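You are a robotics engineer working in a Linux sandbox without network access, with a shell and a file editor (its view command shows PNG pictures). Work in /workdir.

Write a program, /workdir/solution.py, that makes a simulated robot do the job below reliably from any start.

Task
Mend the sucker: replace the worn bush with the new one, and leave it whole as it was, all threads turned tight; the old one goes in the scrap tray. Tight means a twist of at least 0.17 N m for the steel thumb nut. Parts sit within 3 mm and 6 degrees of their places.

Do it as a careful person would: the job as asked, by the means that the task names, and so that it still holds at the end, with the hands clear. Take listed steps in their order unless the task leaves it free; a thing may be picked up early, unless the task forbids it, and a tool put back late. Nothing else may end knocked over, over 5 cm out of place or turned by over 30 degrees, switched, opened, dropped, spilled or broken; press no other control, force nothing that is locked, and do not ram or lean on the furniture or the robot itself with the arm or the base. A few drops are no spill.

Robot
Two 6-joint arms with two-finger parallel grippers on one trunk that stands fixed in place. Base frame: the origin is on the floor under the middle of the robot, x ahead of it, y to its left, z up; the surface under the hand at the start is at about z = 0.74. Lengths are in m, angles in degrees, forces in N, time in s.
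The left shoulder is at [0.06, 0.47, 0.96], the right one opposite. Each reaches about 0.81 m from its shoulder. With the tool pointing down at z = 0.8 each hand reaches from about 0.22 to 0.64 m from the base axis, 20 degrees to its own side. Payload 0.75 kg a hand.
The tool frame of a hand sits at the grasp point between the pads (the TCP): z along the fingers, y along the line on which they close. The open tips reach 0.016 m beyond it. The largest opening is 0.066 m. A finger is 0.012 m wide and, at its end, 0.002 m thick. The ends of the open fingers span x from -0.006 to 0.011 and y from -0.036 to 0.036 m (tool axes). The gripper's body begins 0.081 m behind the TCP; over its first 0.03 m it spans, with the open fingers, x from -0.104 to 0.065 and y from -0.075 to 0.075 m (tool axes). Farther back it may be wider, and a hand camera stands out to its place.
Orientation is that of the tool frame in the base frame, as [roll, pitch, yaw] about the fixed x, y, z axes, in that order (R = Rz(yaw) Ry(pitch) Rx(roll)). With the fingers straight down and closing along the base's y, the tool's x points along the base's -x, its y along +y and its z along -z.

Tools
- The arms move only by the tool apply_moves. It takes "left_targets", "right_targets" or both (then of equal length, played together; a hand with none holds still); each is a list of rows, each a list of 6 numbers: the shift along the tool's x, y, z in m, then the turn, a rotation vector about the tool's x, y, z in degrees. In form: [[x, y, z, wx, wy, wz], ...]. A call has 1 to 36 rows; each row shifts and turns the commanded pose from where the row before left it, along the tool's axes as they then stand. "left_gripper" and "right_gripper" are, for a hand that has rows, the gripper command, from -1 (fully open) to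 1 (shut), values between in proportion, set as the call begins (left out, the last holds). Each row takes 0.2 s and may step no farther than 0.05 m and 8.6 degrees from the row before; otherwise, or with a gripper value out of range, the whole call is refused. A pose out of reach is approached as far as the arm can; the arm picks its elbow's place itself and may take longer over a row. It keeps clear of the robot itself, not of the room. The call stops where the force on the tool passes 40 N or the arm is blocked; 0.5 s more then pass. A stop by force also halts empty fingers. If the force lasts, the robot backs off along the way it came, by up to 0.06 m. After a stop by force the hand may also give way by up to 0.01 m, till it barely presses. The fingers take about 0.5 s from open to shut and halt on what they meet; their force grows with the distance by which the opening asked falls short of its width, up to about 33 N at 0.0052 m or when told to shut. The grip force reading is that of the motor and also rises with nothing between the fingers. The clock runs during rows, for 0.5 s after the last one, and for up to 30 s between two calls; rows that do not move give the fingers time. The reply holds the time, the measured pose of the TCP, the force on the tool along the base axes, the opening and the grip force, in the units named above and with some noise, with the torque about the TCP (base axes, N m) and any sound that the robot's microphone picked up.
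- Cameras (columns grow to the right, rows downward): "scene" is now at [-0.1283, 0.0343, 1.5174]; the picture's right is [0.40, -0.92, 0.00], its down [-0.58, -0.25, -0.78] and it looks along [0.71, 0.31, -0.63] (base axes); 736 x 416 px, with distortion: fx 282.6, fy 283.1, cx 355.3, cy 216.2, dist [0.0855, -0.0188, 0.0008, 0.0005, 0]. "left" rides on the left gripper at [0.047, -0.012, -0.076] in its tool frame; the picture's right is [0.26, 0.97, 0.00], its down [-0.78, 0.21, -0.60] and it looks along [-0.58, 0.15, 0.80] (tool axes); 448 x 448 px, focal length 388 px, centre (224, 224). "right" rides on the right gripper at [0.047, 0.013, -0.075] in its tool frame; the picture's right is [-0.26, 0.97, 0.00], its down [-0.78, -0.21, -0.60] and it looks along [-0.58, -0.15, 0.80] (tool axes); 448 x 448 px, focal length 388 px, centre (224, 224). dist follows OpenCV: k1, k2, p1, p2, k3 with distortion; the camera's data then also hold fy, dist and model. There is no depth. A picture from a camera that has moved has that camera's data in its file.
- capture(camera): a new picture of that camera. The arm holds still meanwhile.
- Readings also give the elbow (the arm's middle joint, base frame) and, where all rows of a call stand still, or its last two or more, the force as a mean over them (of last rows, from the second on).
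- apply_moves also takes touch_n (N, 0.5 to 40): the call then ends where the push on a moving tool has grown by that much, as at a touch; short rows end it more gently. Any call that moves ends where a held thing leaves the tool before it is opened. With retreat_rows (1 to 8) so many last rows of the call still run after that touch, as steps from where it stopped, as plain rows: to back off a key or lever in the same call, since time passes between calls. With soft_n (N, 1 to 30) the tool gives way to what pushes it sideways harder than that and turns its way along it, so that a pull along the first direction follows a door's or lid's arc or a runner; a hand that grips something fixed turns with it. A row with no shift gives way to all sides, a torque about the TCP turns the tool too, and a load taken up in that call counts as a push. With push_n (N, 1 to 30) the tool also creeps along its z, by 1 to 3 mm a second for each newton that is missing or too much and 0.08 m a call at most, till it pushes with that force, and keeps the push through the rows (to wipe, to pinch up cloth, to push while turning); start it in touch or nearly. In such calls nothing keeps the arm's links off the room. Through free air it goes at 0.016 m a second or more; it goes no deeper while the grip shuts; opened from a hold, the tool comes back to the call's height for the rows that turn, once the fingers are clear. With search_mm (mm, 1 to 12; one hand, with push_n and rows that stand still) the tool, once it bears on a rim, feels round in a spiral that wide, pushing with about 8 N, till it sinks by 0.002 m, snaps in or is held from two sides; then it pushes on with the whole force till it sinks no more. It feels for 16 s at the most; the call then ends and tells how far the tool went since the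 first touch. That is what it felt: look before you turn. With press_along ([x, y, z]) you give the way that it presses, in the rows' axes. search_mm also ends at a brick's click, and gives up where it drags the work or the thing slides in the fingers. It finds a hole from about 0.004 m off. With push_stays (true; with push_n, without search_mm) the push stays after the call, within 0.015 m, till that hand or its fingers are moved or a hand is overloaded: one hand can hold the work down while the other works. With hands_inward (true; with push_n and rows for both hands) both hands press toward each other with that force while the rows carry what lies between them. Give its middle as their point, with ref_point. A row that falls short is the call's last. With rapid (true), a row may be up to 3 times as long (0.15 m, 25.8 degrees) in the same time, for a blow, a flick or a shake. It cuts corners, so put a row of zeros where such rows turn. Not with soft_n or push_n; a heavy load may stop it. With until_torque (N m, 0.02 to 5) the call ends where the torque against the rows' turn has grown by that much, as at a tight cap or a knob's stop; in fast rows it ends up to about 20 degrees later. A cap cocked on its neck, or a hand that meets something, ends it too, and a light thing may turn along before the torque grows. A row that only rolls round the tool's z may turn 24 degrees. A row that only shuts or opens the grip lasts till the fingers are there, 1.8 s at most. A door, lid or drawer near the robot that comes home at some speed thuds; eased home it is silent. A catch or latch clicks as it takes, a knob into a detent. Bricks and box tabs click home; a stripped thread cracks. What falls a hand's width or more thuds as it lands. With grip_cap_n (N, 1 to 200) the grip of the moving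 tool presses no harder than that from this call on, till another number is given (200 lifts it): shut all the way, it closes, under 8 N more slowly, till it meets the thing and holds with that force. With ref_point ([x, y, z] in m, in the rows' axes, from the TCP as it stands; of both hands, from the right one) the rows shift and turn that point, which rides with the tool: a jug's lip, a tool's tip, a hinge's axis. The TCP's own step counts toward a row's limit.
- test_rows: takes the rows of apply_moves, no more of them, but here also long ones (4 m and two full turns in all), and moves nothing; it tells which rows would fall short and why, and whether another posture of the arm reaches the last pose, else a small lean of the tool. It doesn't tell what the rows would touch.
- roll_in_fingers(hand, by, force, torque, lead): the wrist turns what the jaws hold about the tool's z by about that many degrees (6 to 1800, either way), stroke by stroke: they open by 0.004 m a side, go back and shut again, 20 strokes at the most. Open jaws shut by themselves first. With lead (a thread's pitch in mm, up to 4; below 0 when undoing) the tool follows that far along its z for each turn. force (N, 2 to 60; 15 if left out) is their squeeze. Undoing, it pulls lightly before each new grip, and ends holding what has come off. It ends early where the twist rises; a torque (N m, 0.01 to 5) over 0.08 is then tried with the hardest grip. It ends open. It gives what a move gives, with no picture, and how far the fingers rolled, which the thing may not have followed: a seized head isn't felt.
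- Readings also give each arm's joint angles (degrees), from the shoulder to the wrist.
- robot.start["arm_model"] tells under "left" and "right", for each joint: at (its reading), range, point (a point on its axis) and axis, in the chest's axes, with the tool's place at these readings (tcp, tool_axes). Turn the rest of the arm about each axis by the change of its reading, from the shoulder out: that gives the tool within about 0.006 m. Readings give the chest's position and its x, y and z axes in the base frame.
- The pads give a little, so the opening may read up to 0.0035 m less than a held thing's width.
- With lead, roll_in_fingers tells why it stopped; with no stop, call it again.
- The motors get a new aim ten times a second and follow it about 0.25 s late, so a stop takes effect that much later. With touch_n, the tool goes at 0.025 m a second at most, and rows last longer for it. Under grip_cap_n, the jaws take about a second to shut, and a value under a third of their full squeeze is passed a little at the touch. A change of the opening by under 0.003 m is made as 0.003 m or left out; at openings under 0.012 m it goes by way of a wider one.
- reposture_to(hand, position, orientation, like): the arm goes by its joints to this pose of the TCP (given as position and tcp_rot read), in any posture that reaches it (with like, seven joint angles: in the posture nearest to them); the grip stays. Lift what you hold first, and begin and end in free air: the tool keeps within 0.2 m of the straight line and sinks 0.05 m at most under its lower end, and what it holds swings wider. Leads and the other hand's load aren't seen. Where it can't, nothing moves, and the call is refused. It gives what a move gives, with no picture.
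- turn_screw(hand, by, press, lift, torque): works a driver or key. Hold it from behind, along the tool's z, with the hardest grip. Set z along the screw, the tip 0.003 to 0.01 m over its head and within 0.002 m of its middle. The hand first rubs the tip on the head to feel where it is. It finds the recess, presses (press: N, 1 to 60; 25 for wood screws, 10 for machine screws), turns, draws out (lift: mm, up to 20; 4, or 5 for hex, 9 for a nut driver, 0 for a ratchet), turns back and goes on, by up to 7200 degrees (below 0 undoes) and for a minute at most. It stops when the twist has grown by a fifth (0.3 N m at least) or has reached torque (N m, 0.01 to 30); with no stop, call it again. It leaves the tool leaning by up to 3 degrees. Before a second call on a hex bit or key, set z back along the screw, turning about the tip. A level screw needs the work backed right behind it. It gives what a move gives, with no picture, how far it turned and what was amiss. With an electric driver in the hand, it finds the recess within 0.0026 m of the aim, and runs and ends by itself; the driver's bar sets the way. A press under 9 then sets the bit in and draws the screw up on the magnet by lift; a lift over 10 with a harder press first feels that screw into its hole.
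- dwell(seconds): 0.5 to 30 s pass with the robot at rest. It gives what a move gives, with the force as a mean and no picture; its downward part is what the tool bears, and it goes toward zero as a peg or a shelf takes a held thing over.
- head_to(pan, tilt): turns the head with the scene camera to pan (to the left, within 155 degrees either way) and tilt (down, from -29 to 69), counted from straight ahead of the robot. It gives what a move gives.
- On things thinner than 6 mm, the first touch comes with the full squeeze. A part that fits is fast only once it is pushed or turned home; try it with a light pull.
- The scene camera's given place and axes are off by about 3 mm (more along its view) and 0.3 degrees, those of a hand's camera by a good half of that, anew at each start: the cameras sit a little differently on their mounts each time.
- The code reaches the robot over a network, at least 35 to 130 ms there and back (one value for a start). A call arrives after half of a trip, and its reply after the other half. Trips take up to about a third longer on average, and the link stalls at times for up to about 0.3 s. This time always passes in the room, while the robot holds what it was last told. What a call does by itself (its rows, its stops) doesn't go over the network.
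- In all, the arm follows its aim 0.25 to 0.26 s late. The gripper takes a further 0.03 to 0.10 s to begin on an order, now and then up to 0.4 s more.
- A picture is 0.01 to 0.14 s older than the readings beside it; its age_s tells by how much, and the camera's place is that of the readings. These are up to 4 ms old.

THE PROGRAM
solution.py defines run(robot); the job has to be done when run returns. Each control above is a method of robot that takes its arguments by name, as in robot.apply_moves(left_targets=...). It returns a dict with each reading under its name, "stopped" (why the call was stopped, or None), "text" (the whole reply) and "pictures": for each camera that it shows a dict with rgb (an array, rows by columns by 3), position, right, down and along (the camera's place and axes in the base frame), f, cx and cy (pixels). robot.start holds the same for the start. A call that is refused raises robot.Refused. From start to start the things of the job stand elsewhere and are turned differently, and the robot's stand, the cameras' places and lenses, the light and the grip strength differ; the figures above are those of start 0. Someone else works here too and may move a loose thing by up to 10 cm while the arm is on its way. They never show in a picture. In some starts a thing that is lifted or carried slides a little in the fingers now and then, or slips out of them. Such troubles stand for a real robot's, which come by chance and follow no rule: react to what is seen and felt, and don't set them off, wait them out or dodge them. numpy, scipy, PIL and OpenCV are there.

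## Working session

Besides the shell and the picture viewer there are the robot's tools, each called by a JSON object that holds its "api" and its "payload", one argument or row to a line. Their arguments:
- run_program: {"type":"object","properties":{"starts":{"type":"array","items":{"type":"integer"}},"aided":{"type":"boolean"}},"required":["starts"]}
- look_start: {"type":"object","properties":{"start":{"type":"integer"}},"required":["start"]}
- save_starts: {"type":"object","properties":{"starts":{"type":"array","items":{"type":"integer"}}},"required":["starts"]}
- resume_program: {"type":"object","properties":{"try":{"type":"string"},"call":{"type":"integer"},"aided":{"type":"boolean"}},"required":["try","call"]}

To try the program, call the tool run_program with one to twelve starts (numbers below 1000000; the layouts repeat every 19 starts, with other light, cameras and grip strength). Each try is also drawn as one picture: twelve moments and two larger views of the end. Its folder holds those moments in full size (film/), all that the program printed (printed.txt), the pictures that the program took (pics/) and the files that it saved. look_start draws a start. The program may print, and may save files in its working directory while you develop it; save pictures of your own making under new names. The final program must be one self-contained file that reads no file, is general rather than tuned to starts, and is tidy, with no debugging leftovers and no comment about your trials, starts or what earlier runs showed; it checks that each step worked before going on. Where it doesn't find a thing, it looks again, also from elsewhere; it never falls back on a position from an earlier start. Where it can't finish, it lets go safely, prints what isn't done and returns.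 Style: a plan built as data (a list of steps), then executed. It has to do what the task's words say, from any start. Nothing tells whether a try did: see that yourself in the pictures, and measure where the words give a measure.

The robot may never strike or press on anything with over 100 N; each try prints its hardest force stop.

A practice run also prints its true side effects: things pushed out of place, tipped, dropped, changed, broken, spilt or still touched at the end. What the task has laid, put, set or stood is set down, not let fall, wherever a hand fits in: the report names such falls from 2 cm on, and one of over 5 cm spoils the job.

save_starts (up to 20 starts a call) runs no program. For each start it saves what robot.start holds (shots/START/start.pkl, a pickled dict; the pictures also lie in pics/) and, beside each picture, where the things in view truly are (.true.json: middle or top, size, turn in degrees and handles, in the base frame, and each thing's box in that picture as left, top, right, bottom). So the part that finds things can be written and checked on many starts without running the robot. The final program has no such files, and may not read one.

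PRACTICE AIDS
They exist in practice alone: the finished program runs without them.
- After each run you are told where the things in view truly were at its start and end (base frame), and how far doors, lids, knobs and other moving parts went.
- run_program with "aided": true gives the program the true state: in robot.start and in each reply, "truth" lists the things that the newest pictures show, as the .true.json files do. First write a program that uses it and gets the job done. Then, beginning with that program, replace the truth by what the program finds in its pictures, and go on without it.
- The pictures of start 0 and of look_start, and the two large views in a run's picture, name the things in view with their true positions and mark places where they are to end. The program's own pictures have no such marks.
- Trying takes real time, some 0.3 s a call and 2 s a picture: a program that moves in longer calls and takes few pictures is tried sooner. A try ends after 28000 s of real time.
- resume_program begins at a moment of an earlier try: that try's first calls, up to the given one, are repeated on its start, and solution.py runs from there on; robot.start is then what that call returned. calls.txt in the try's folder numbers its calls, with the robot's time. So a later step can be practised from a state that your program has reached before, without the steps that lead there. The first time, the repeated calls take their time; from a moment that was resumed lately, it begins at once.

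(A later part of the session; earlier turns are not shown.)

```bash
cd /workdir && cat src/p2_vision.py src/p3_arm.py
```

```text
# ---------------------------------------------------------------- fitting shapes to a picture

RAY_STEPS = np.cumsum(np.linspace(0.5, 3.5, 64))


def camera_pose(picture):
    axes = np.array([picture["right"], picture["down"], picture["along"]]).T
    return pose(Rotation.from_matrix(axes).as_matrix(), 1000 * np.array(picture["position"]))


class Fit:
    """Where a thing lies in the camera's frame, the share of its edges found, and how sure it is."""

    def __init__(self, frame, score=0.0, count=0, information=np.zeros((6, 6))):
        self.frame, self.score, self.count, self.information = frame, score, count, information


class View:
    """One picture of a hand camera."""

    def __init__(self, picture):
        self.rgb = picture["rgb"]
        self.f, self.centre = picture["f"], np.array([picture["cx"], picture["cy"]]) - 0.5
        self.smooth = cv2.GaussianBlur(self.rgb.astype(np.float32), (0, 0), 0.7)
        self.hidden = np.zeros(self.rgb.shape[:2], np.uint8)
        self.camera = camera_pose(picture)
        self.maps = None

    def project(self, points):
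        return points[..., :2] / points[..., 2:] * self.f + self.centre

    def hide_fingers(self, tool, width):
        for side in (-1, 1):
            corners = self.project(apply(tool, finger_corners(width, side))).astype(np.int32)
            cv2.fillConvexPoly(self.hidden, cv2.convexHull(corners), 1)
        self.hidden = cv2.dilate(self.hidden, np.ones((7, 7), np.uint8))

    def unblocked(self, points, solids):
        """Which points (camera frame) are in the picture, with no finger or solid before them."""
        pixels = self.project(points)
        ok = (points[:, 2] > 20) & (pixels > 4).all(1) & (pixels < np.array(self.hidden.shape[::-1]) - 5).all(1)
        ok[ok] = self.hidden[pixels[ok, 1].astype(int), pixels[ok, 0].astype(int)] == 0
        seen = points[ok]
        rays = seen[:, None] * np.maximum(1 - RAY_STEPS / np.linalg.norm(seen, axis=1)[:, None], 0.05)[..., None]
        free = np.ones(len(seen), bool)
        for shapes, frame in solids:
            local = apply(inv(frame), rays)
            for shape in shapes:
                free &= ~shape.inside(local).any(1)
        ok[ok] = free
        return ok

    def edges(self, group, frame, others=()):
        """The visible edges of a group of (shapes, place in the group) that lies at frame."""
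        rows = []
        for shapes, place in group:
            eye = inv(frame @ place)[:3, 3]
            own = np.vstack([edge for shape in shapes for edge in shape.edges(eye)])
            rows.append(np.c_[apply(place, own[:, :3]), own[:, 3:] @ place[:3, :3].T])
        rows = np.vstack(rows)
        solids = [(shapes, frame @ place) for shapes, place in group] + list(others)
        return rows[self.unblocked(apply(frame, rows[:, :3]), solids)]

    def across(self, edges, frame):
        """Edge points in the camera's frame, their pixels, and the unit normals in the picture."""
        points = apply(frame, edges[:, :3])
        pixels = self.project(points)
        along = self.project(points + 0.1 * edges[:, 3:] @ frame[:3, :3].T) - pixels
        along /= np.linalg.norm(along, axis=1)[:, None] + 1e-12
        return points, pixels, np.c_[-along[:, 1], along[:, 0]]

    def steps_across(self, pixels, normals, reach):
        """Offsets along the normals at which the colour steps, and the weight (0 to 1) of each."""
        s = np.arange(-reach - 1.5, reach + 1.6, 0.5)
        profile = 0
        for k in (-1.2, 0, 1.2):
            at = (pixels + k * normals[:, ::-1] * [1, -1])[:, None] + s[:, None] * normals[:, None]
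            at = at.astype(np.float32)
            profile = profile + cv2.remap(self.smooth, at[..., 0], at[..., 1], cv2.INTER_CUBIC,
                                          borderMode=cv2.BORDER_REPLICATE) / 3
        slope = np.linalg.norm(profile[:, 2:] - profile[:, :-2], axis=2) / np.sqrt(3)
        a, b, c = slope[:, :-2], slope[:, 1:-1], slope[:, 2:]
        peak = (b > a) & (b >= c) & (b > 2)
        offsets = s[2:-2] + peak * 0.25 * (a - c) / np.minimum(a - 2 * b + c, -1e-6)
        return offsets, peak * b ** 2 / (b ** 2 + 30)

    def refine(self, edges, frame, prior, stiffness, about, scales):
        """Pull the edges onto the picture's, at ever finer scales, against a spring to the prior."""
        for scale in scales:
            points, pixels, normals = self.across(edges, frame)
            offsets, strength = self.steps_across(pixels, normals, max(2, int(2 * scale + 0.5)))
            by_point = np.c_[normals * self.f, -(normals * (pixels - self.centre)).sum(1)] / points[:, 2:]
            by_point = by_point @ frame[:3, :3]
            jacobian = np.c_[by_point, np.cross(edges[:, :3] - about, by_point)]
            moved = inv(prior) @ frame
            stretch = np.r_[apply(moved, about) - about, logm(moved[:3, :3])]
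            step = np.zeros(6)
            for _ in range(4):
                weights = strength * np.exp(-0.5 * ((offsets - (jacobian @ step)[:, None]) / scale) ** 2)
                total = weights.sum(1) + 1e-9
                trust = total / (total + 0.25) / (4 * max(scale, 1.0) ** 2)
                information = jacobian.T @ (jacobian * trust[:, None])
                pull = jacobian.T @ (trust * (weights * offsets).sum(1) / total)
                step = np.linalg.solve(information + stiffness, pull - stiffness @ stretch)
            frame = frame @ twist(step, about)
        return Fit(frame, weights.max(1).mean(), len(edges), information)

    def edge_maps(self):
        """Blurred maps of edge strength for twelve directions."""
        if self.maps is None:
            gx, gy = (cv2.Sobel(self.smooth, cv2.CV_32F, *d) / 8 for d in ((1, 0), (0, 1)))
            power = (gx ** 2 + gy ** 2).mean(2)
            self.maps = []
            for a in np.arange(12) * np.pi / 12:
                share = ((gx * np.cos(a) + gy * np.sin(a)) ** 2).mean(2) / (power + 1e-3)
                strength = (share ** 4 * power / (power + 12) * (self.hidden == 0)).astype(np.float32)
                self.maps.append(cv2.GaussianBlur(strength, (0, 0), 2) - cv2.GaussianBlur(strength, (0, 0), 12))
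        return self.maps

    def best_shift(self, edges, frame, reach):
        """The merit and the size of the shift in the picture that lays the edges best."""
        _, pixels, normals = self.across(edges, frame)
        maps = np.pad(self.edge_maps(), ((0, 0), (reach, reach), (reach, reach)))
        bins = np.round(np.arctan2(normals[:, 1], normals[:, 0]) / (np.pi / 12)).astype(int) % 12
        merit = np.zeros((reach + 1, reach + 1))
        for (x, y), k in zip(np.round(pixels).astype(int), bins):
            if 0 <= x < self.hidden.shape[1] and 0 <= y < self.hidden.shape[0]:
                merit += maps[k, y:y + 2 * reach + 1:2, x:x + 2 * reach + 1:2]
        row, column = np.unravel_index(merit.argmax(), merit.shape)
        return merit.max(), 2 * np.array([column, row]) - reach

    def guesses(self, edges, frame, about, reach, swing):
        """Likely poses round frame: nearer, farther, rolled, and shifted by up to reach pixels."""
        middle = apply(frame, about)
        sight = middle / np.linalg.norm(middle)
        found = []
        for roll in (-4, 0, 4) if swing else (0,):
            for far in (-0.1, -0.05, 0, 0.05, 0.1) if swing else (0,):
                trial = twist(np.r_[middle * far, np.radians(roll) * sight], middle) @ frame
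                merit, by = self.best_shift(edges[::1 + len(edges) // 400], trial, reach)
                ray = np.r_[(self.project(middle) + by - self.centre) / self.f, 1]
                found.append((merit, pose(expm(np.cross(sight, ray / np.linalg.norm(ray)))) @ trial))
        return [trial for _, trial in sorted(found, key=lambda pair: -pair[0])[:4]]

    def fit(self, group, prior, spread, about, others=(), reach=0, swing=False):
        """Find a group near its prior pose; spread is that pose's covariance about a point of it."""
        stiffness, about = np.linalg.inv(spread), np.array(about, float)
        edges = self.edges(group, prior, others)
        best = Fit(prior)
        if len(edges) < 20:
            return best
        for frame in [prior] + (self.guesses(edges, prior, about, reach, swing) if reach else []):
            found = Fit(frame)
            for scales in ((5, 4, 3, 2) if swing else (3, 2), (2, 1.5, 1, 1, 0.7, 0.7)):
                edges = self.edges(group, found.frame, others)
                found = self.refine(edges, found.frame, prior, stiffness, about, scales) \
                    if len(edges) >= 20 else Fit(frame)
            if found.score * np.sqrt(found.count) > 1.02 * best.score * np.sqrt(best.count):
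                best = found
        return best


def spread_of(shifts, turns):
    return np.diag(np.r_[shifts, np.radians(turns)] ** 2)


# ---------------------------------------------------------------- the arm

JOINTS = [0, 1, 3, 4, 5, 6]
FULL_OPENING = 66.0
TRAVEL_HEIGHT = TABLE + 170
SAG = np.radians([0, -0.2, 0.2, -0.4, 0, 0.2])
LOCAL_ERROR = spread_of([1.0] * 3, [0.3] * 3)
MOVE_ERROR = spread_of([0.3] * 3, [0.1] * 3)


class Chain:
    """The arm's kinematics, as its motors read."""

    def __init__(self, start, side):
        model = start["arm_model"][side]
        chest = pose(np.array(start["chest axes"]).T, 1000 * np.array(start["chest position"]))
        self.home = np.radians(model["at"])[JOINTS]
        self.limits = np.radians(model["range"])[JOINTS]
        self.points = apply(chest, 1000 * np.array(model["point"])[JOINTS])
        axes = np.array(model["axis"])[JOINTS] @ chest[:3, :3].T
        self.axes = axes / np.linalg.norm(axes, axis=1)[:, None]
        self.tool = chest @ pose(Rotation.from_matrix(np.array(model["tool_axes"]).T).as_matrix(),
                                 1000 * np.array(model["tcp"]))
        self.shoulder = self.points[1]
        self.wrist = apply(inv(self.tool), self.points[4])
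        self.length = np.linalg.norm(self.points[2] - self.shoulder) + np.linalg.norm(self.points[4] - self.points[2])

    def forward(self, angles):
        """The tool's pose and its Jacobian."""
        frame, axes, points = np.eye(4), [], []
        for axis, point, turn in zip(self.axes, self.points, angles - self.home):
            axes.append(frame[:3, :3] @ axis)
            points.append(apply(frame, point))
            frame = frame @ twist(np.r_[0, 0, 0, axis * turn], point)
        frame = frame @ self.tool
        return frame, np.vstack([np.cross(axes, frame[:3, 3] - points).T, np.transpose(axes)])

    def inverse(self, target, angles):
        scale = np.r_[1, 1, 1, 300, 300, 300]
        for _ in range(40):
            frame, jacobian = self.forward(angles)
            miss, jacobian = gap(target, frame) * scale, jacobian * scale[:, None]
            if np.abs(miss).max() < 0.005:
                break
            step = np.linalg.solve(jacobian.T @ jacobian + np.eye(6), jacobian.T @ miss)
            angles = angles + step * min(1, 0.3 / np.abs(step).max())
        return angles

    def spare(self, tool):
        """By how much the wrist could go farther out before the arm is stretched."""
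        arm = apply(tool, self.wrist) - self.shoulder
        distance = np.linalg.norm(arm)
        bend = max(np.radians(7), np.radians(11.5) - np.arcsin(arm[2] / distance))
        return self.length * np.cos(bend) - distance

    def within_reach(self, tool):
        """The pose itself, or the pose drawn in toward the shoulder till the arm reaches it."""
        inward = (self.shoulder - apply(tool, self.wrist)) * [1, 1, 0]
        for _ in range(4):
            tool = shift(*inward / np.linalg.norm(inward) * max(0, -self.spare(tool))) @ tool
        return tool


class Arm:
    """One arm. Poses given to it and told by it are true ones, as far as its camera has shown.

    The error of its readings is kept in a Kalman filter: an offset of each joint, a misplacement
    of the world about `anchor`, and a rest that holds only near the last picture.
    """

    def __init__(self, robot, side):
        self.robot, self.side = robot, side
        self.chain = Chain(robot.start, side)
        self.take(robot.start)
        self.command = self.read
        self.opening = FULL_OPENING
        self.anchor, self.last_seen = np.zeros(3), self.read
        self.error = np.zeros(18)
        self.spread = np.diag(np.r_[np.full(6, np.radians(2)), 6, 6, 3, np.radians([0.3, 0.3, 3]),
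                                    np.sqrt(np.diag(LOCAL_ERROR))] ** 2)
        self.mount = inv(self.read) @ camera_pose(robot.start["pictures"][side])

    def take(self, reply):
        self.reply = reply
        turn = Rotation.from_euler("xyz", reply[self.side + "_tcp_rot"], degrees=True)
        self.read = pose(turn.as_matrix(), 1000 * np.array(reply[self.side + "_position"]))
        self.angles = self.chain.inverse(self.read, np.radians(reply[self.side + "_joint angles"])[JOINTS])
        self.width = 1000 * reply[self.side + "_gripper_width"]

    # -- readings and truth

    def nearness(self, read):
        step = gap(read, self.last_seen)
        return np.exp(-(np.linalg.norm(step[:3]) + 150 * np.linalg.norm(step[3:])) / 200)

    def sensitivity(self, read):
        """How the filter's state moves the tool at a read pose."""
        jacobian = self.chain.forward(self.chain.inverse(self.chain.within_reach(read), self.angles))[1]
        world = np.eye(6)
        world[:3, 3:] = -cross_matrix(read[:3, 3] - self.anchor)
        return np.hstack([jacobian, world, self.nearness(read) * np.eye(6)])

    @property
    def tool(self):
        return nudged(self.read, self.sensitivity(self.read) @ self.error)

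    def reading_for(self, tool):
        read = tool
        for _ in range(2):
            read = nudged(tool, -self.sensitivity(read) @ self.error)
        return read

    def doubt(self):
        """Move the filter on to the present pose; gives the covariance of the tool's pose."""
        keep = np.r_[np.ones(12), np.full(6, self.nearness(self.read))]
        self.error, self.spread = self.error * keep, self.spread * np.outer(keep, keep)
        self.spread[12:, 12:] += (1 - keep[-1] ** 2) * LOCAL_ERROR + MOVE_ERROR
        self.last_seen = self.read
        h = self.sensitivity(self.read)
        return h @ self.spread @ h.T

    def learn(self, tool, information):
        """Take in a tool pose that was fitted with the filter's own prediction as its prior."""
        h = self.sensitivity(self.read)
        prior = h @ self.spread @ h.T
        gain = self.spread @ h.T @ np.linalg.inv(prior)
        self.error = self.error + gain @ (gap(tool, self.read) - h @ self.error)
        self.spread = self.spread - gain @ (prior - np.linalg.inv(np.linalg.inv(prior) + information)) @ gain.T

    def look(self):
        view = View(self.robot.capture(camera=self.side)["pictures"][self.side])
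        view.hide_fingers(inv(self.mount), self.width)
        view.camera = self.tool @ self.mount
        return view

    def find_mount(self):
        """Correct the camera's place on the hand by where it sees the open fingers."""
        view = View(self.robot.capture(camera=self.side)["pictures"][self.side])
        found = view.fit([([finger_outline(self.width)], np.eye(4))], inv(self.mount),
                         spread_of([2, 2, 2], [0.05] * 3), (0, 0, 10), reach=24, swing=True)
        if found.score > 0.6:
            self.mount = inv(found.frame)
        return found.score > 0.6

    # -- moving

    def send(self, commands, opening=None, **options):
        """Play command poses, one a row; an early stop leaves the command where the hand is."""
        for first in range(0, len(commands), 36):
            rows = []
            for command in commands[first:first + 36]:
                step = inv(self.command) @ command
                rows.append([*(step[:3, 3] / 1000).tolist(), *np.degrees(logm(step[:3, :3])).tolist()])
                self.command = command
            if opening is not None:
                self.opening = float(np.clip(opening, 0, FULL_OPENING))
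                options[self.side + "_gripper"] = 1 - 2 * self.opening / FULL_OPENING
            self.take(self.robot.apply_moves(**{self.side + "_targets": rows}, **options))
            if self.reply["stopped"] or "push_n" in options or "out of reach" in self.reply["text"]:
                self.command = self.read
            if self.reply["stopped"]:
                return False
        return True

    def straight(self, start, end, stride):
        step = gap(end, start)
        n = int(np.ceil(max(np.linalg.norm(step[:3]) / stride, np.degrees(np.linalg.norm(step[3:])) / 7, 0.1)))
        return [self.chain.within_reach(nudged(start, step * (k + 1) / n)) for k in range(n)]

    def command_for(self, tool):
        read = self.chain.within_reach(self.reading_for(tool))
        return self.chain.forward(self.chain.inverse(read, self.angles) - SAG)[0]

    def move(self, tool, stride=15, **options):
        """Go straight to a pose, to within what the joints' friction leaves."""
        return self.send(self.straight(self.command, self.command_for(tool), stride), **options)

    def move_by(self, x=0.0, y=0.0, z=0.0, stride=10, **options):
        return self.send(self.straight(self.command, shift(x, y, z) @ self.command, stride), **options)

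    def travel(self, tool, height=TRAVEL_HEIGHT, **options):
        """Go up, across above everything, and down to a pose."""
        end = self.command_for(tool)
        lift = height - (self.tool[2, 3] - self.read[2, 3])
        tops = [shift(z=max(0, lift - c[2, 3])) @ c for c in (self.command, end)]
        rows = self.straight(self.command, tops[0], 20)
        tops = [self.chain.within_reach(top) for top in tops]
        a, b = (self.chain.inverse(top, self.angles) for top in tops)
        step = gap(tops[1], tops[0])
        n = 1 + int(max(np.linalg.norm(step[:3]) / 25, np.degrees(np.abs(b - a).max()) / 4,
                        np.degrees(np.linalg.norm(step[3:])) / 5))
        for k in range(1, n + 1):
            row = self.chain.forward(a + (b - a) * k / n)[0]
            rows.append(self.chain.within_reach(shift(z=max(0, lift - row[2, 3])) @ row))
        rows += self.straight(shift(z=tops[1][2, 3] - end[2, 3]) @ end, end, 15)
        if not self.send(rows, **options):
            raise Trouble(f"the {self.side} hand was stopped on its way: {self.reply['stopped']}")

    def grip(self, opening, rows=3, **options):
        self.send([self.command] * rows, opening, **options)

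    def miss(self, tool, point):
        """How far a point that rides with the tool is from where the pose would put it."""
        return apply(tool, point) - apply(self.tool, point)

    def settle(self, tool, point=np.array([0, 0, 12.0]), level=0.5, height=1.5, tries=30):
        """Work the hand onto a pose against the joints' friction.

        The height is only ever corrected by moving the whole hand; sideways the fine work is left
        to the waist and the wrist's pitch, each pushed on a little till it slips.
        """
        for attempt in range(tries):
            miss = self.miss(tool, point)
            turn = gap(tool, self.tool)[3:]
            askew = np.degrees(np.linalg.norm(turn)) > 1.6 and attempt < tries // 2
            if np.hypot(*miss[:2]) <= level and abs(miss[2]) <= height and not askew:
                return True
            if abs(miss[2]) > height or np.hypot(*miss[:2]) > 3 or askew:
                command = nudged(self.command, 0.8 * np.r_[miss, turn])
            else:
                jacobian = self.chain.forward(self.angles)[1][:2, [0, 4]]
                need, lever = np.linalg.solve(jacobian, miss[:2]), np.linalg.norm(jacobian, axis=0)
                push = np.maximum(0.7 * np.abs(need), np.radians([0.05, 0.13])) * np.sign(need)
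                angles = self.chain.inverse(self.command, self.angles)
                angles[[0, 4]] += push * (np.abs(need) * lever > 0.65 * level)
                command = self.chain.forward(angles)[0]
            self.send(self.straight(self.command, command, 20))
        return False
```

```bash
cd /workdir && cat src/x_job0.py src/x1.py src/dev.py dl.py
```

```text
class Job:
    def __init__(self, robot):
        self.robot = robot
        self.arms = {side: Arm(robot, side) for side in ("left", "right")}
        self.arm = self.arms["left"]
        self.parts = make_parts()
        self.held = None
        self.hold = None
        th={t['name']:t for t in robot.start['truth'] if 'centre' in t}
        t=th['blue cover plate']
        self.sucker=yawed(t['yaw'],[1000*t['centre'][0],1000*t['centre'][1],TABLE])
        for a in self.arms.values(): a.anchor=self.sucker[:3,3]
        for p in self.parts.values(): p.place=self.sucker@p.seat
        t=th['new bush'];self.parts['new bush'].place=shift(1000*t['centre'][0],1000*t['centre'][1],TABLE)

    def group(self):
        return [(BODY, np.eye(4))] + [(p.shapes, p.seat) for p in self.parts.values() if p.seated]

    def sight(self, reach=8, swing=False):
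        arm = self.arm
        doubt = arm.doubt()
        view = arm.look()
        others = []
        if self.held:
            others = [(self.held.shapes, inv(arm.mount) @ self.hold)]
        axes = np.kron(np.eye(2), self.sucker[:3, :3])
        before=arm.tool
        found = view.fit(self.group(), inv(view.camera) @ self.sucker, axes.T @ doubt @ axes,
                         apply(inv(self.sucker), arm.tool[:3, 3]), others, reach, swing)
        if found.score > 0.3 and found.count > 100:
            arm.learn(self.sucker @ inv(found.frame) @ inv(arm.mount), axes @ found.information @ axes.T)
            view.camera = arm.tool @ arm.mount
        g=gap(arm.tool,before)
        print('  sight',round(found.score,2),found.count,'corr',np.round(g[:3],1),np.round(np.degrees(g[3:]),1))
        return view

    def see_held(self, view):
        arm, part = self.arm, self.held
        found = view.fit([(part.shapes, np.eye(4))], inv(arm.mount) @ self.hold, spread_of([2, 1, 2], [3, 5, 2]),
                         UP * part.grip_height, [(s, inv(view.camera) @ self.sucker @ p) for s, p in self.group()], reach=16)
        new = arm.mount @ found.frame
        d=inv(self.hold)@new
        print('  held',round(found.score,2),found.count,'moved',np.round(apply(d,UP*part.grip_height)-UP*part.grip_height,1),np.round(np.degrees(logm(d[:3,:3])),1))
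        if found.score>0.35: self.hold=new

    def state(self,msg,part=None):
        a=self.arm;t=inv(self.sucker)@a.tool
        s=f"{msg}: tip {np.round(apply(t,np.array([0,0,12.])),1)} lag {np.round(a.read[:3,3]-a.command[:3,3],1)} w {a.width:.1f} g {a.reply['left_grip_force']} F {a.reply['left_ft_force']} Tz {a.reply['left_torque'][2]} {a.reply['stopped'] or ''} {extra(a.reply)}"
        print(s)
    def truth(self,*names):
        for t in DEV['truth'] or []:
            if 'centre' in t and any(n in t['name'] for n in names):
                print('     true',t['name'],np.round(apply(inv(self.sucker),1000*np.array(t['centre']))),'foot',round(t['foot_top_z'][0]*1000-740),'yaw',t['yaw'],'tilt',t['tilt'])

    def tool_at(self,place,yaw,hold=None):
        return yawed(yaw,place[:3,3])@inv(self.hold if hold is None else hold)

    def take(self,part,yaw,lean,pad_x=2.,shut=True):
        arm=self.arm
        hold=part.hold(lean,pad_x);tool=self.tool_at(part.place,yaw,hold)
        arm.travel(shift(z=25)@tool,opening=part.width+16)
        self.sight()
        arm.move(shift(z=4)@tool,stride=8);arm.settle(shift(z=2)@tool,level=1,height=2.5)
        self.sight(0)
        n=DEV['n'];ok=arm.settle(tool,height=1.2);self.state(f'settled {ok} {DEV["n"]-n}')
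        self.hold=hold
        if shut:
            arm.grip(0,rows=4);self.state('gripped')
            self.held=part;part.seated=False
            self.see_held(self.sight(0))

    def park(self,part,x,y,yaw):
        arm=self.arm
        place=yawed(yaw,apply(self.sucker,np.array([x,y,0.])));tool=self.tool_at(place,yaw)
        arm.travel(shift(z=15)@tool);self.see_held(self.sight())
        tool=self.tool_at(place,yaw)
        arm.settle(shift(z=5)@tool,level=2,height=2)
        for i in range(5):
            arm.move_by(z=-2)
        self.state('down')
        arm.grip(part.width+14);self.held=None;part.place=place
        arm.move_by(z=50);self.sight();self.truth(part.name.split()[-1])

def run(robot):
    J=Job(robot);arm=J.arm;P=J.parts
    R=J.arms['right'];R.travel(pose(leaning(0),[330,-360,1000]))
    m=arm.mount;print('mount',arm.find_mount(),np.round(arm.mount[:3,3]-m[:3,3],1))
    sy=yaw_of(J.sucker)+90
    for yaw,back,z in((sy-15,50,190),(sy-40,45,160)):
        arm.travel(yawed(yaw,J.sucker[:3,3])@pose(leaning(8),[-back,0,z]));J.sight(70,True)
    yaw=sy-25
    J.take(P['cup'],yaw,6)
    for i in range(12):
        arm.move_by(z=5);J.state('pull')
        if i%2: arm.look();J.truth('cup','piston')
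    J.see_held(J.sight())
    J.park(P['cup'],-70,-100,yaw)
    J.take(P['ring'],yaw,6)
    for i in range(4):
        arm.move_by(z=10);J.state('pull')
    J.see_held(J.sight());J.truth('ring','piston')
    J.park(P['ring'],-10,-100,yaw)
    nut=P['first nut']
    J.take(nut,yaw,0,0.,shut=False)
    arm.look();J.truth('nut')
    for i in range(8):
        r=robot.roll_in_fingers(hand='left',by=-360,force=20,lead=-1.0);arm.take(r);arm.command=arm.read;J.state('roll');arm.look();J.truth('nut')
        if 'holding' in r['text'] or 'come off' in r['text'] or arm.width<25: break

import pickle as _pickle, time as _time, traceback as _tb
np.set_printoptions(suppress=True, linewidth=200, precision=2)
DEV = dict(n=0, truth=None, log=[], fits=[], pics=[])
def extra(reply):
    return ' | '.join(l for l in reply['text'].split('\n') if not l.startswith(('left_','right_','chest','head','clock','left joints','right joints')))
class _Robot:
    def __init__(s, r): s._r = r; s.start = r.start; s.Refused = r.Refused
    def __getattr__(s, name):
        f = getattr(s._r, name)
        def call(**kw):
            DEV['n'] += 1
            r = f(**kw)
            if r.get('truth') and r.get('pictures'): DEV['truth'] = r['truth']
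            DEV['log'].append((DEV['n'], name, kw, {k: v for k, v in r.items() if k != 'pictures'}))
            for cam, p in r.get('pictures', {}).items():
                DEV['pics'].append((DEV['n'], cam, {**p, 'rgb': cv2.imencode('.png', p['rgb'])[1]}))
            return r
        return call
_fit = View.fit
def _logged_fit(self, group, prior, spread, about, others=(), reach=0, swing=False):
    found = _fit(self, group, prior, spread, about, others, reach, swing)
    names = {id(v): k for k, v in globals().items() if k.isupper() and isinstance(v, list)}
    DEV['fits'].append(dict(n=DEV['pics'][-1][0], group=[(names.get(id(s), '?'), p) for s, p in group], others=[(names.get(id(s), '?'), p) for s, p in others],
        prior=prior, spread=spread, about=about, reach=reach, swing=swing, frame=found.frame, score=found.score, count=found.count, hidden=np.packbits(self.hidden), camera=self.camera))
    return found
View.fit = _logged_fit
_run = run
def run(robot):
    t = _time.time()
    try: _run(_Robot(robot))
    finally:
        print('calls', DEV['n'], 'pictures', len(DEV['pics']), 'real', round(_time.time() - t))
        DEV['start'] = robot.start
        _pickle.dump(DEV, open('log.pkl', 'wb'))
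import pickle,sys,glob
exec(open('src/p1_shapes.py').read());exec(open('src/p1b_parts.py').read());exec(open('src/p2_vision.py').read());exec(open('src/p3_arm.py').read())
np.set_printoptions(suppress=True,linewidth=200,precision=2)
def load(run): return pickle.load(open(glob.glob(f'runs/{run}_*/log.pkl')[0],'rb'))
def extra(reply): return ' | '.join(l for l in reply['text'].split('\n') if not l.startswith(('left_','right_','chest','head','clock','left joints','right joints')))
def rd(r,s='left'): return pose(Rotation.from_euler('xyz',r[s+'_tcp_rot'],degrees=True).as_matrix(),1000*np.array(r[s+'_position']))
def dump(run,a,b):
    D=load(run);c=rd(D['start']);ch=Chain(D['start'],'left')
    for n,name,kw,r in D['log']:
        c0=c
        for row in kw.get('left_targets',[]): c=c@pose(expm(np.radians(row[3:])),1000*np.array(row[:3]))
        if a<=n<=b and 'left_position' in r:
            q=ch.inverse(rd(r),np.radians(r['left_joint angles'])[JOINTS])
            print(n,name[:5],len(kw.get('left_targets',[])),'dcmd',np.round(c[:3,3]-c0[:3,3],1),'read',rd(r)[:3,3],'lag',np.round(np.degrees(q-ch.inverse(c,q)),1),'F',r['left_ft_force'],r['left_gripper_width'],extra(r)[:150])
def picture(D,n):
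    p=[p for k,c,p in D['pics'] if k==n][0]
    return {**p,'rgb':cv2.imdecode(p['rgb'],1)}
```

```bash
cd /workdir && ls runs runs/008* runs/008*/film runs/008*/pics | head -100; tail -30 runs/008*/printed.txt | cut -c1-400; cat mont.py; cat ba.py | head -80
```

```text
runs:
002_start0
003_start1
004_start4
005_start4
006_start4
007_start4
008_start0

runs/008_start0:
calls.txt
film
film.png
log.pkl
pics
printed.txt
solution.py

runs/008_start0/film:
00_0s.png
01_15s.png
02_26s.png
03_36s.png
04_48s.png
05_61s.png
06_77s.png
07_91s.png
08_104s.png
09_116s.png
10_205s.png
11_219s.png

runs/008_start0/pics:
000_left.json
000_left.png
000_right.json
000_right.png
000_scene.json
000_scene.png
002_left.json
002_left.png
005_left.json
005_left.png
007_left.json
007_left.png
010_left.json
010_left.png
014_left.json
014_left.png
029_left.json
029_left.png
032_left.json
032_left.png
036_left.json
036_left.png
039_left.json
039_left.png
042_left.json
042_left.png
046_left.json
046_left.png
049_left.json
049_left.png
050_left.json
050_left.png
053_left.json
053_left.png
064_left.json
064_left.png
067_left.json
067_left.png
071_left.json
071_left.png
108_left.json
108_left.png
113_left.json
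113_left.png
116_left.json
116_left.png
127_left.json
127_left.png
130_left.json
130_left.png
145_left.json
145_left.png
163_left.json
163_left.png
166_left.json
166_left.png
168_left.json
168_left.png
170_left.json
170_left.png
172_left.json
172_left.png
174_left.json
174_left.png
176_left.json
176_left.png
179_left.json
  sight 0.57 598 corr [-0.6 -0.   0.3] [-0.   0.1 -0. ]
  sight 0.54 514 corr [-0.2 -0.  -0.2] [-0. -0. -0.]
settled True 15: tip [-44.9   0.   75.7] lag [10.  12.   9.8] w 38.3 g 0.0 F [-7.6, 9.3, 10.9] Tz 0.14  
     true steel thumb nut [-45.  -1.  74.] foot 68 yaw -45.0 tilt 0
     true steel thumb nut [45.  0. 74.] foot 68 yaw -45.0 tilt 0
roll: tip [-43.4   1.8  54.3] lag [0. 0. 0.] w 47.5 g 18.2 F [-7.1, 4.1, 0.7] Tz -0.06 the grip shut on nothing fingers rolled: -89.0 | strokes: 4 | stopped: the grip shut on nothing
     true steel thumb nut [-45.  -1.  74.] foot 68 yaw 12.0 tilt 0
     true steel thumb nut [45.  0. 74.] foot 68 yaw -45.0 tilt 0
roll: tip [-43.4   1.8  54.3] lag [0. 0. 0.] w 47.5 g 20.0 F [0.8, -0.2, 3.6] Tz -0.14 the jaws are shut, and hold nothing fingers rolled: 0.0 | strokes: 0 | stopped: the jaws are shut, and hold nothing
     true steel thumb nut [-45.  -1.  74.] foot 68 yaw 12.0 tilt 0
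     true steel thumb nut [45.  0. 74.] foot 68 yaw -45.0 tilt 0
roll: tip [-43.4   1.8  54.3] lag [0. 0. 0.] w 47.5 g 19.5 F [-5.0, 1.1, 2.0] Tz -0.06 the jaws are shut, and hold nothing fingers rolled: 0.0 | strokes: 0 | stopped: the jaws are shut, and hold nothing
     true steel thumb nut [-45.  -1.  74.] foot 68 yaw 12.0 tilt 0
     true steel thumb nut [45.  0. 74.] foot 68 yaw -45.0 tilt 0
roll: tip [-43.4   1.8  54.3] lag [0. 0. 0.] w 47.5 g 20.5 F [-3.9, 1.4, 2.8] Tz -0.19 the jaws are shut, and hold nothing fingers rolled: 0.0 | strokes: 0 | stopped: the jaws are shut, and hold nothing
     true steel thumb nut [-45.  -1.  74.] foot 68 yaw 12.0 tilt 0
     true steel thumb nut [45.  0. 74.] foot 68 yaw -45.0 tilt 0
roll: tip [-43.4   1.8  54.3] lag [0. 0. 0.] w 47.5 g 20.0 F [4.4, -3.0, 3.0] Tz -0.05 the jaws are shut, and hold nothing fingers rolled: 0.0 | strokes: 0 | stopped: the jaws are shut, and hold nothing
     true steel thumb nut [-45.  -1.  74.] foot 68 yaw 12.0 tilt 0
     true steel thumb nut [45.  0. 74.] foot 68 yaw -45.0 tilt 0
roll: tip [-43.4   1.8  54.2] lag [0. 0. 0.] w 47.5 g 19.9 F [3.8, -2.0, 3.8] Tz -0.08 the jaws are shut, and hold nothing fingers rolled: 0.0 | strokes: 0 | stopped: the jaws are shut, and hold nothing
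     true steel thumb nut [-45.  -1.  74.] foot 68 yaw 12.0 tilt 0
     true steel thumb nut [45.  0. 74.] foot 68 yaw -45.0 tilt 0
roll: tip [-43.4   1.9  54.2] lag [0. 0. 0.] w 47.5 g 20.0 F [3.8, -2.5, 3.3] Tz -0.11 the jaws are shut, and hold nothing fingers rolled: 0.0 | strokes: 0 | stopped: the jaws are shut, and hold nothing
     true steel thumb nut [-45.  -1.  74.] foot 68 yaw 12.0 tilt 0
     true steel thumb nut [45.  0. 74.] foot 68 yaw -45.0 tilt 0
roll: tip [-43.4   1.9  54.2] lag [0. 0. 0.] w 47.5 g 20.2 F [4.9, -2.1, 4.2] Tz -0.1 the jaws are shut, and hold nothing fingers rolled: 0.0 | strokes: 0 | stopped: the jaws are shut, and hold nothing
     true steel thumb nut [-45.  -1.  74.] foot 68 yaw 12.0 tilt 0
     true steel thumb nut [45.  0. 74.] foot 68 yaw -45.0 tilt 0
calls 159 pictures 32 real 236
import sys, numpy as np
from PIL import Image, ImageDraw
def mont(files,out,cols=3,scale=1.0,crop=None):
    ims=[]
    for f in files:
        im=Image.open(f).convert('RGB')
        if crop: im=im.crop(crop)
        im=im.resize((int(im.width*scale),int(im.height*scale)),Image.LANCZOS)
        ImageDraw.Draw(im).text((3,3),'/'.join(f.split('/')[-3:]),fill=(255,255,0))
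        ims.append(im)
    w=max(i.width for i in ims);h=max(i.height for i in ims)
    rows=(len(ims)+cols-1)//cols
    M=Image.new('RGB',(w*cols,h*rows))
    for k,i in enumerate(ims): M.paste(i,((k%cols)*w,(k//cols)*h))
    M.save(out)
if __name__=='__main__':
    mont(sys.argv[4:],sys.argv[1],int(sys.argv[2]),float(sys.argv[3]))
def bundle(views,G,model,fixed,scales=(3,2,2,1.5,1,1,.7,.7),c=np.array([0,0,70.]),prior=3.):
    """views: list of dict(rgb,T,mask,[state],[occ]); model(G,state)"""
    G=dict(G);keys=[k for k in G if k not in fixed];K=len(keys);G0=dict(G)
    for sc in scales:
        H=np.eye(K)/prior**2;b=np.array([(G0[k]-G[k])/prior**2 for k in keys]);keep=[]
        for v in views:
            img=prep(v['rgb']);T=v['T'];st=v.get('state')
            sh=model(G,st)
            E,ok=samples(sh,T,[(sh,T)]+v.get('occ',[]),v['mask'],True)
            eye=inv(T)[:3,3]
            P,uv,n=normals(E,T)
            off,g=candidates(img,uv,n,max(2,int(2*sc+.5)))
            g=g**2/(g**2+7.5**2)*(g>3)
            dP=np.c_[n*388/P[:,2:],-(n*(uv-223.5)).sum(1)/P[:,2]]@T[:3,:3]
            J=np.c_[dP,np.cross(E[:,:3]-c,dP)]
            Jg=np.zeros((len(E),K))
            for i,k in enumerate(keys):
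                for d in (1e-4,-1e-4):
                    E2=np.vstack([e for s in model({**G,k:G[k]+d},st) for e in s.edges(eye)])
                    if len(E2)==len(ok): Jg[:,i]=((E2[ok,:3]-E[:,:3])*dP).sum(1)/d;break
            w=g*np.exp(-.5*(off/sc)**2);tot=w.sum(1)+1e-9;tgt=(w*off).sum(1)/tot;wi=tot/(tot+.25)/4
            A=J.T@(J*wi[:,None])+np.diag(1/np.array(v.get('sig',[5,5,5,.05,.05,.05]))**2);B=J.T@(Jg*wi[:,None]);a=J.T@(wi*tgt)
            H+=Jg.T@(Jg*wi[:,None])-B.T@np.linalg.solve(A,B);b+=Jg.T@(wi*tgt)-B.T@np.linalg.solve(A,a)
            keep.append((A,B,a));v['E']=E;v['w']=w.max(1)
        d=np.linalg.solve(H,b)
        for k,x in zip(keys,d):G[k]+=x*1.3
        for v,(A,B,a) in zip(views,keep): v['T']=v['T']@twist(np.linalg.solve(A,a-B@d)*1.3,c)
    sd=np.sqrt(np.diag(np.linalg.inv(H)))
    print(', '.join(f'{k}={G[k]:.2f}({s:.2f})' for k,s in zip(keys,sd)));print('score',np.round([v['w'].mean() for v in views],2))
    return G
```

View /workdir/start0/pics/000_scene.png

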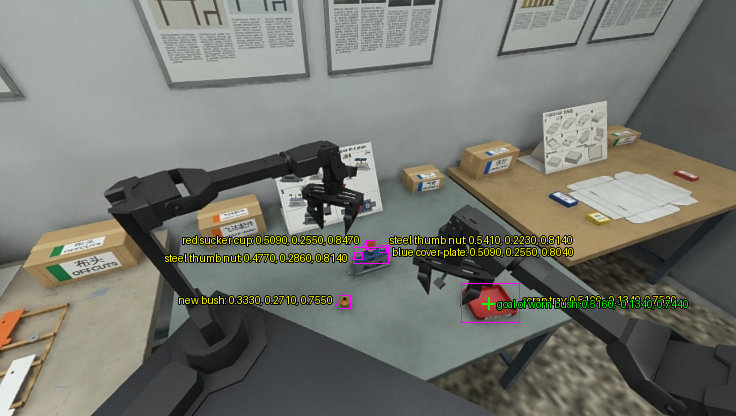

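```bash
cd /workdir && python mont.py v/a.png 3 1.0 runs/008_start0/pics/{032,071,116,130,145,163}_left.png
```

```text
(no output)
```

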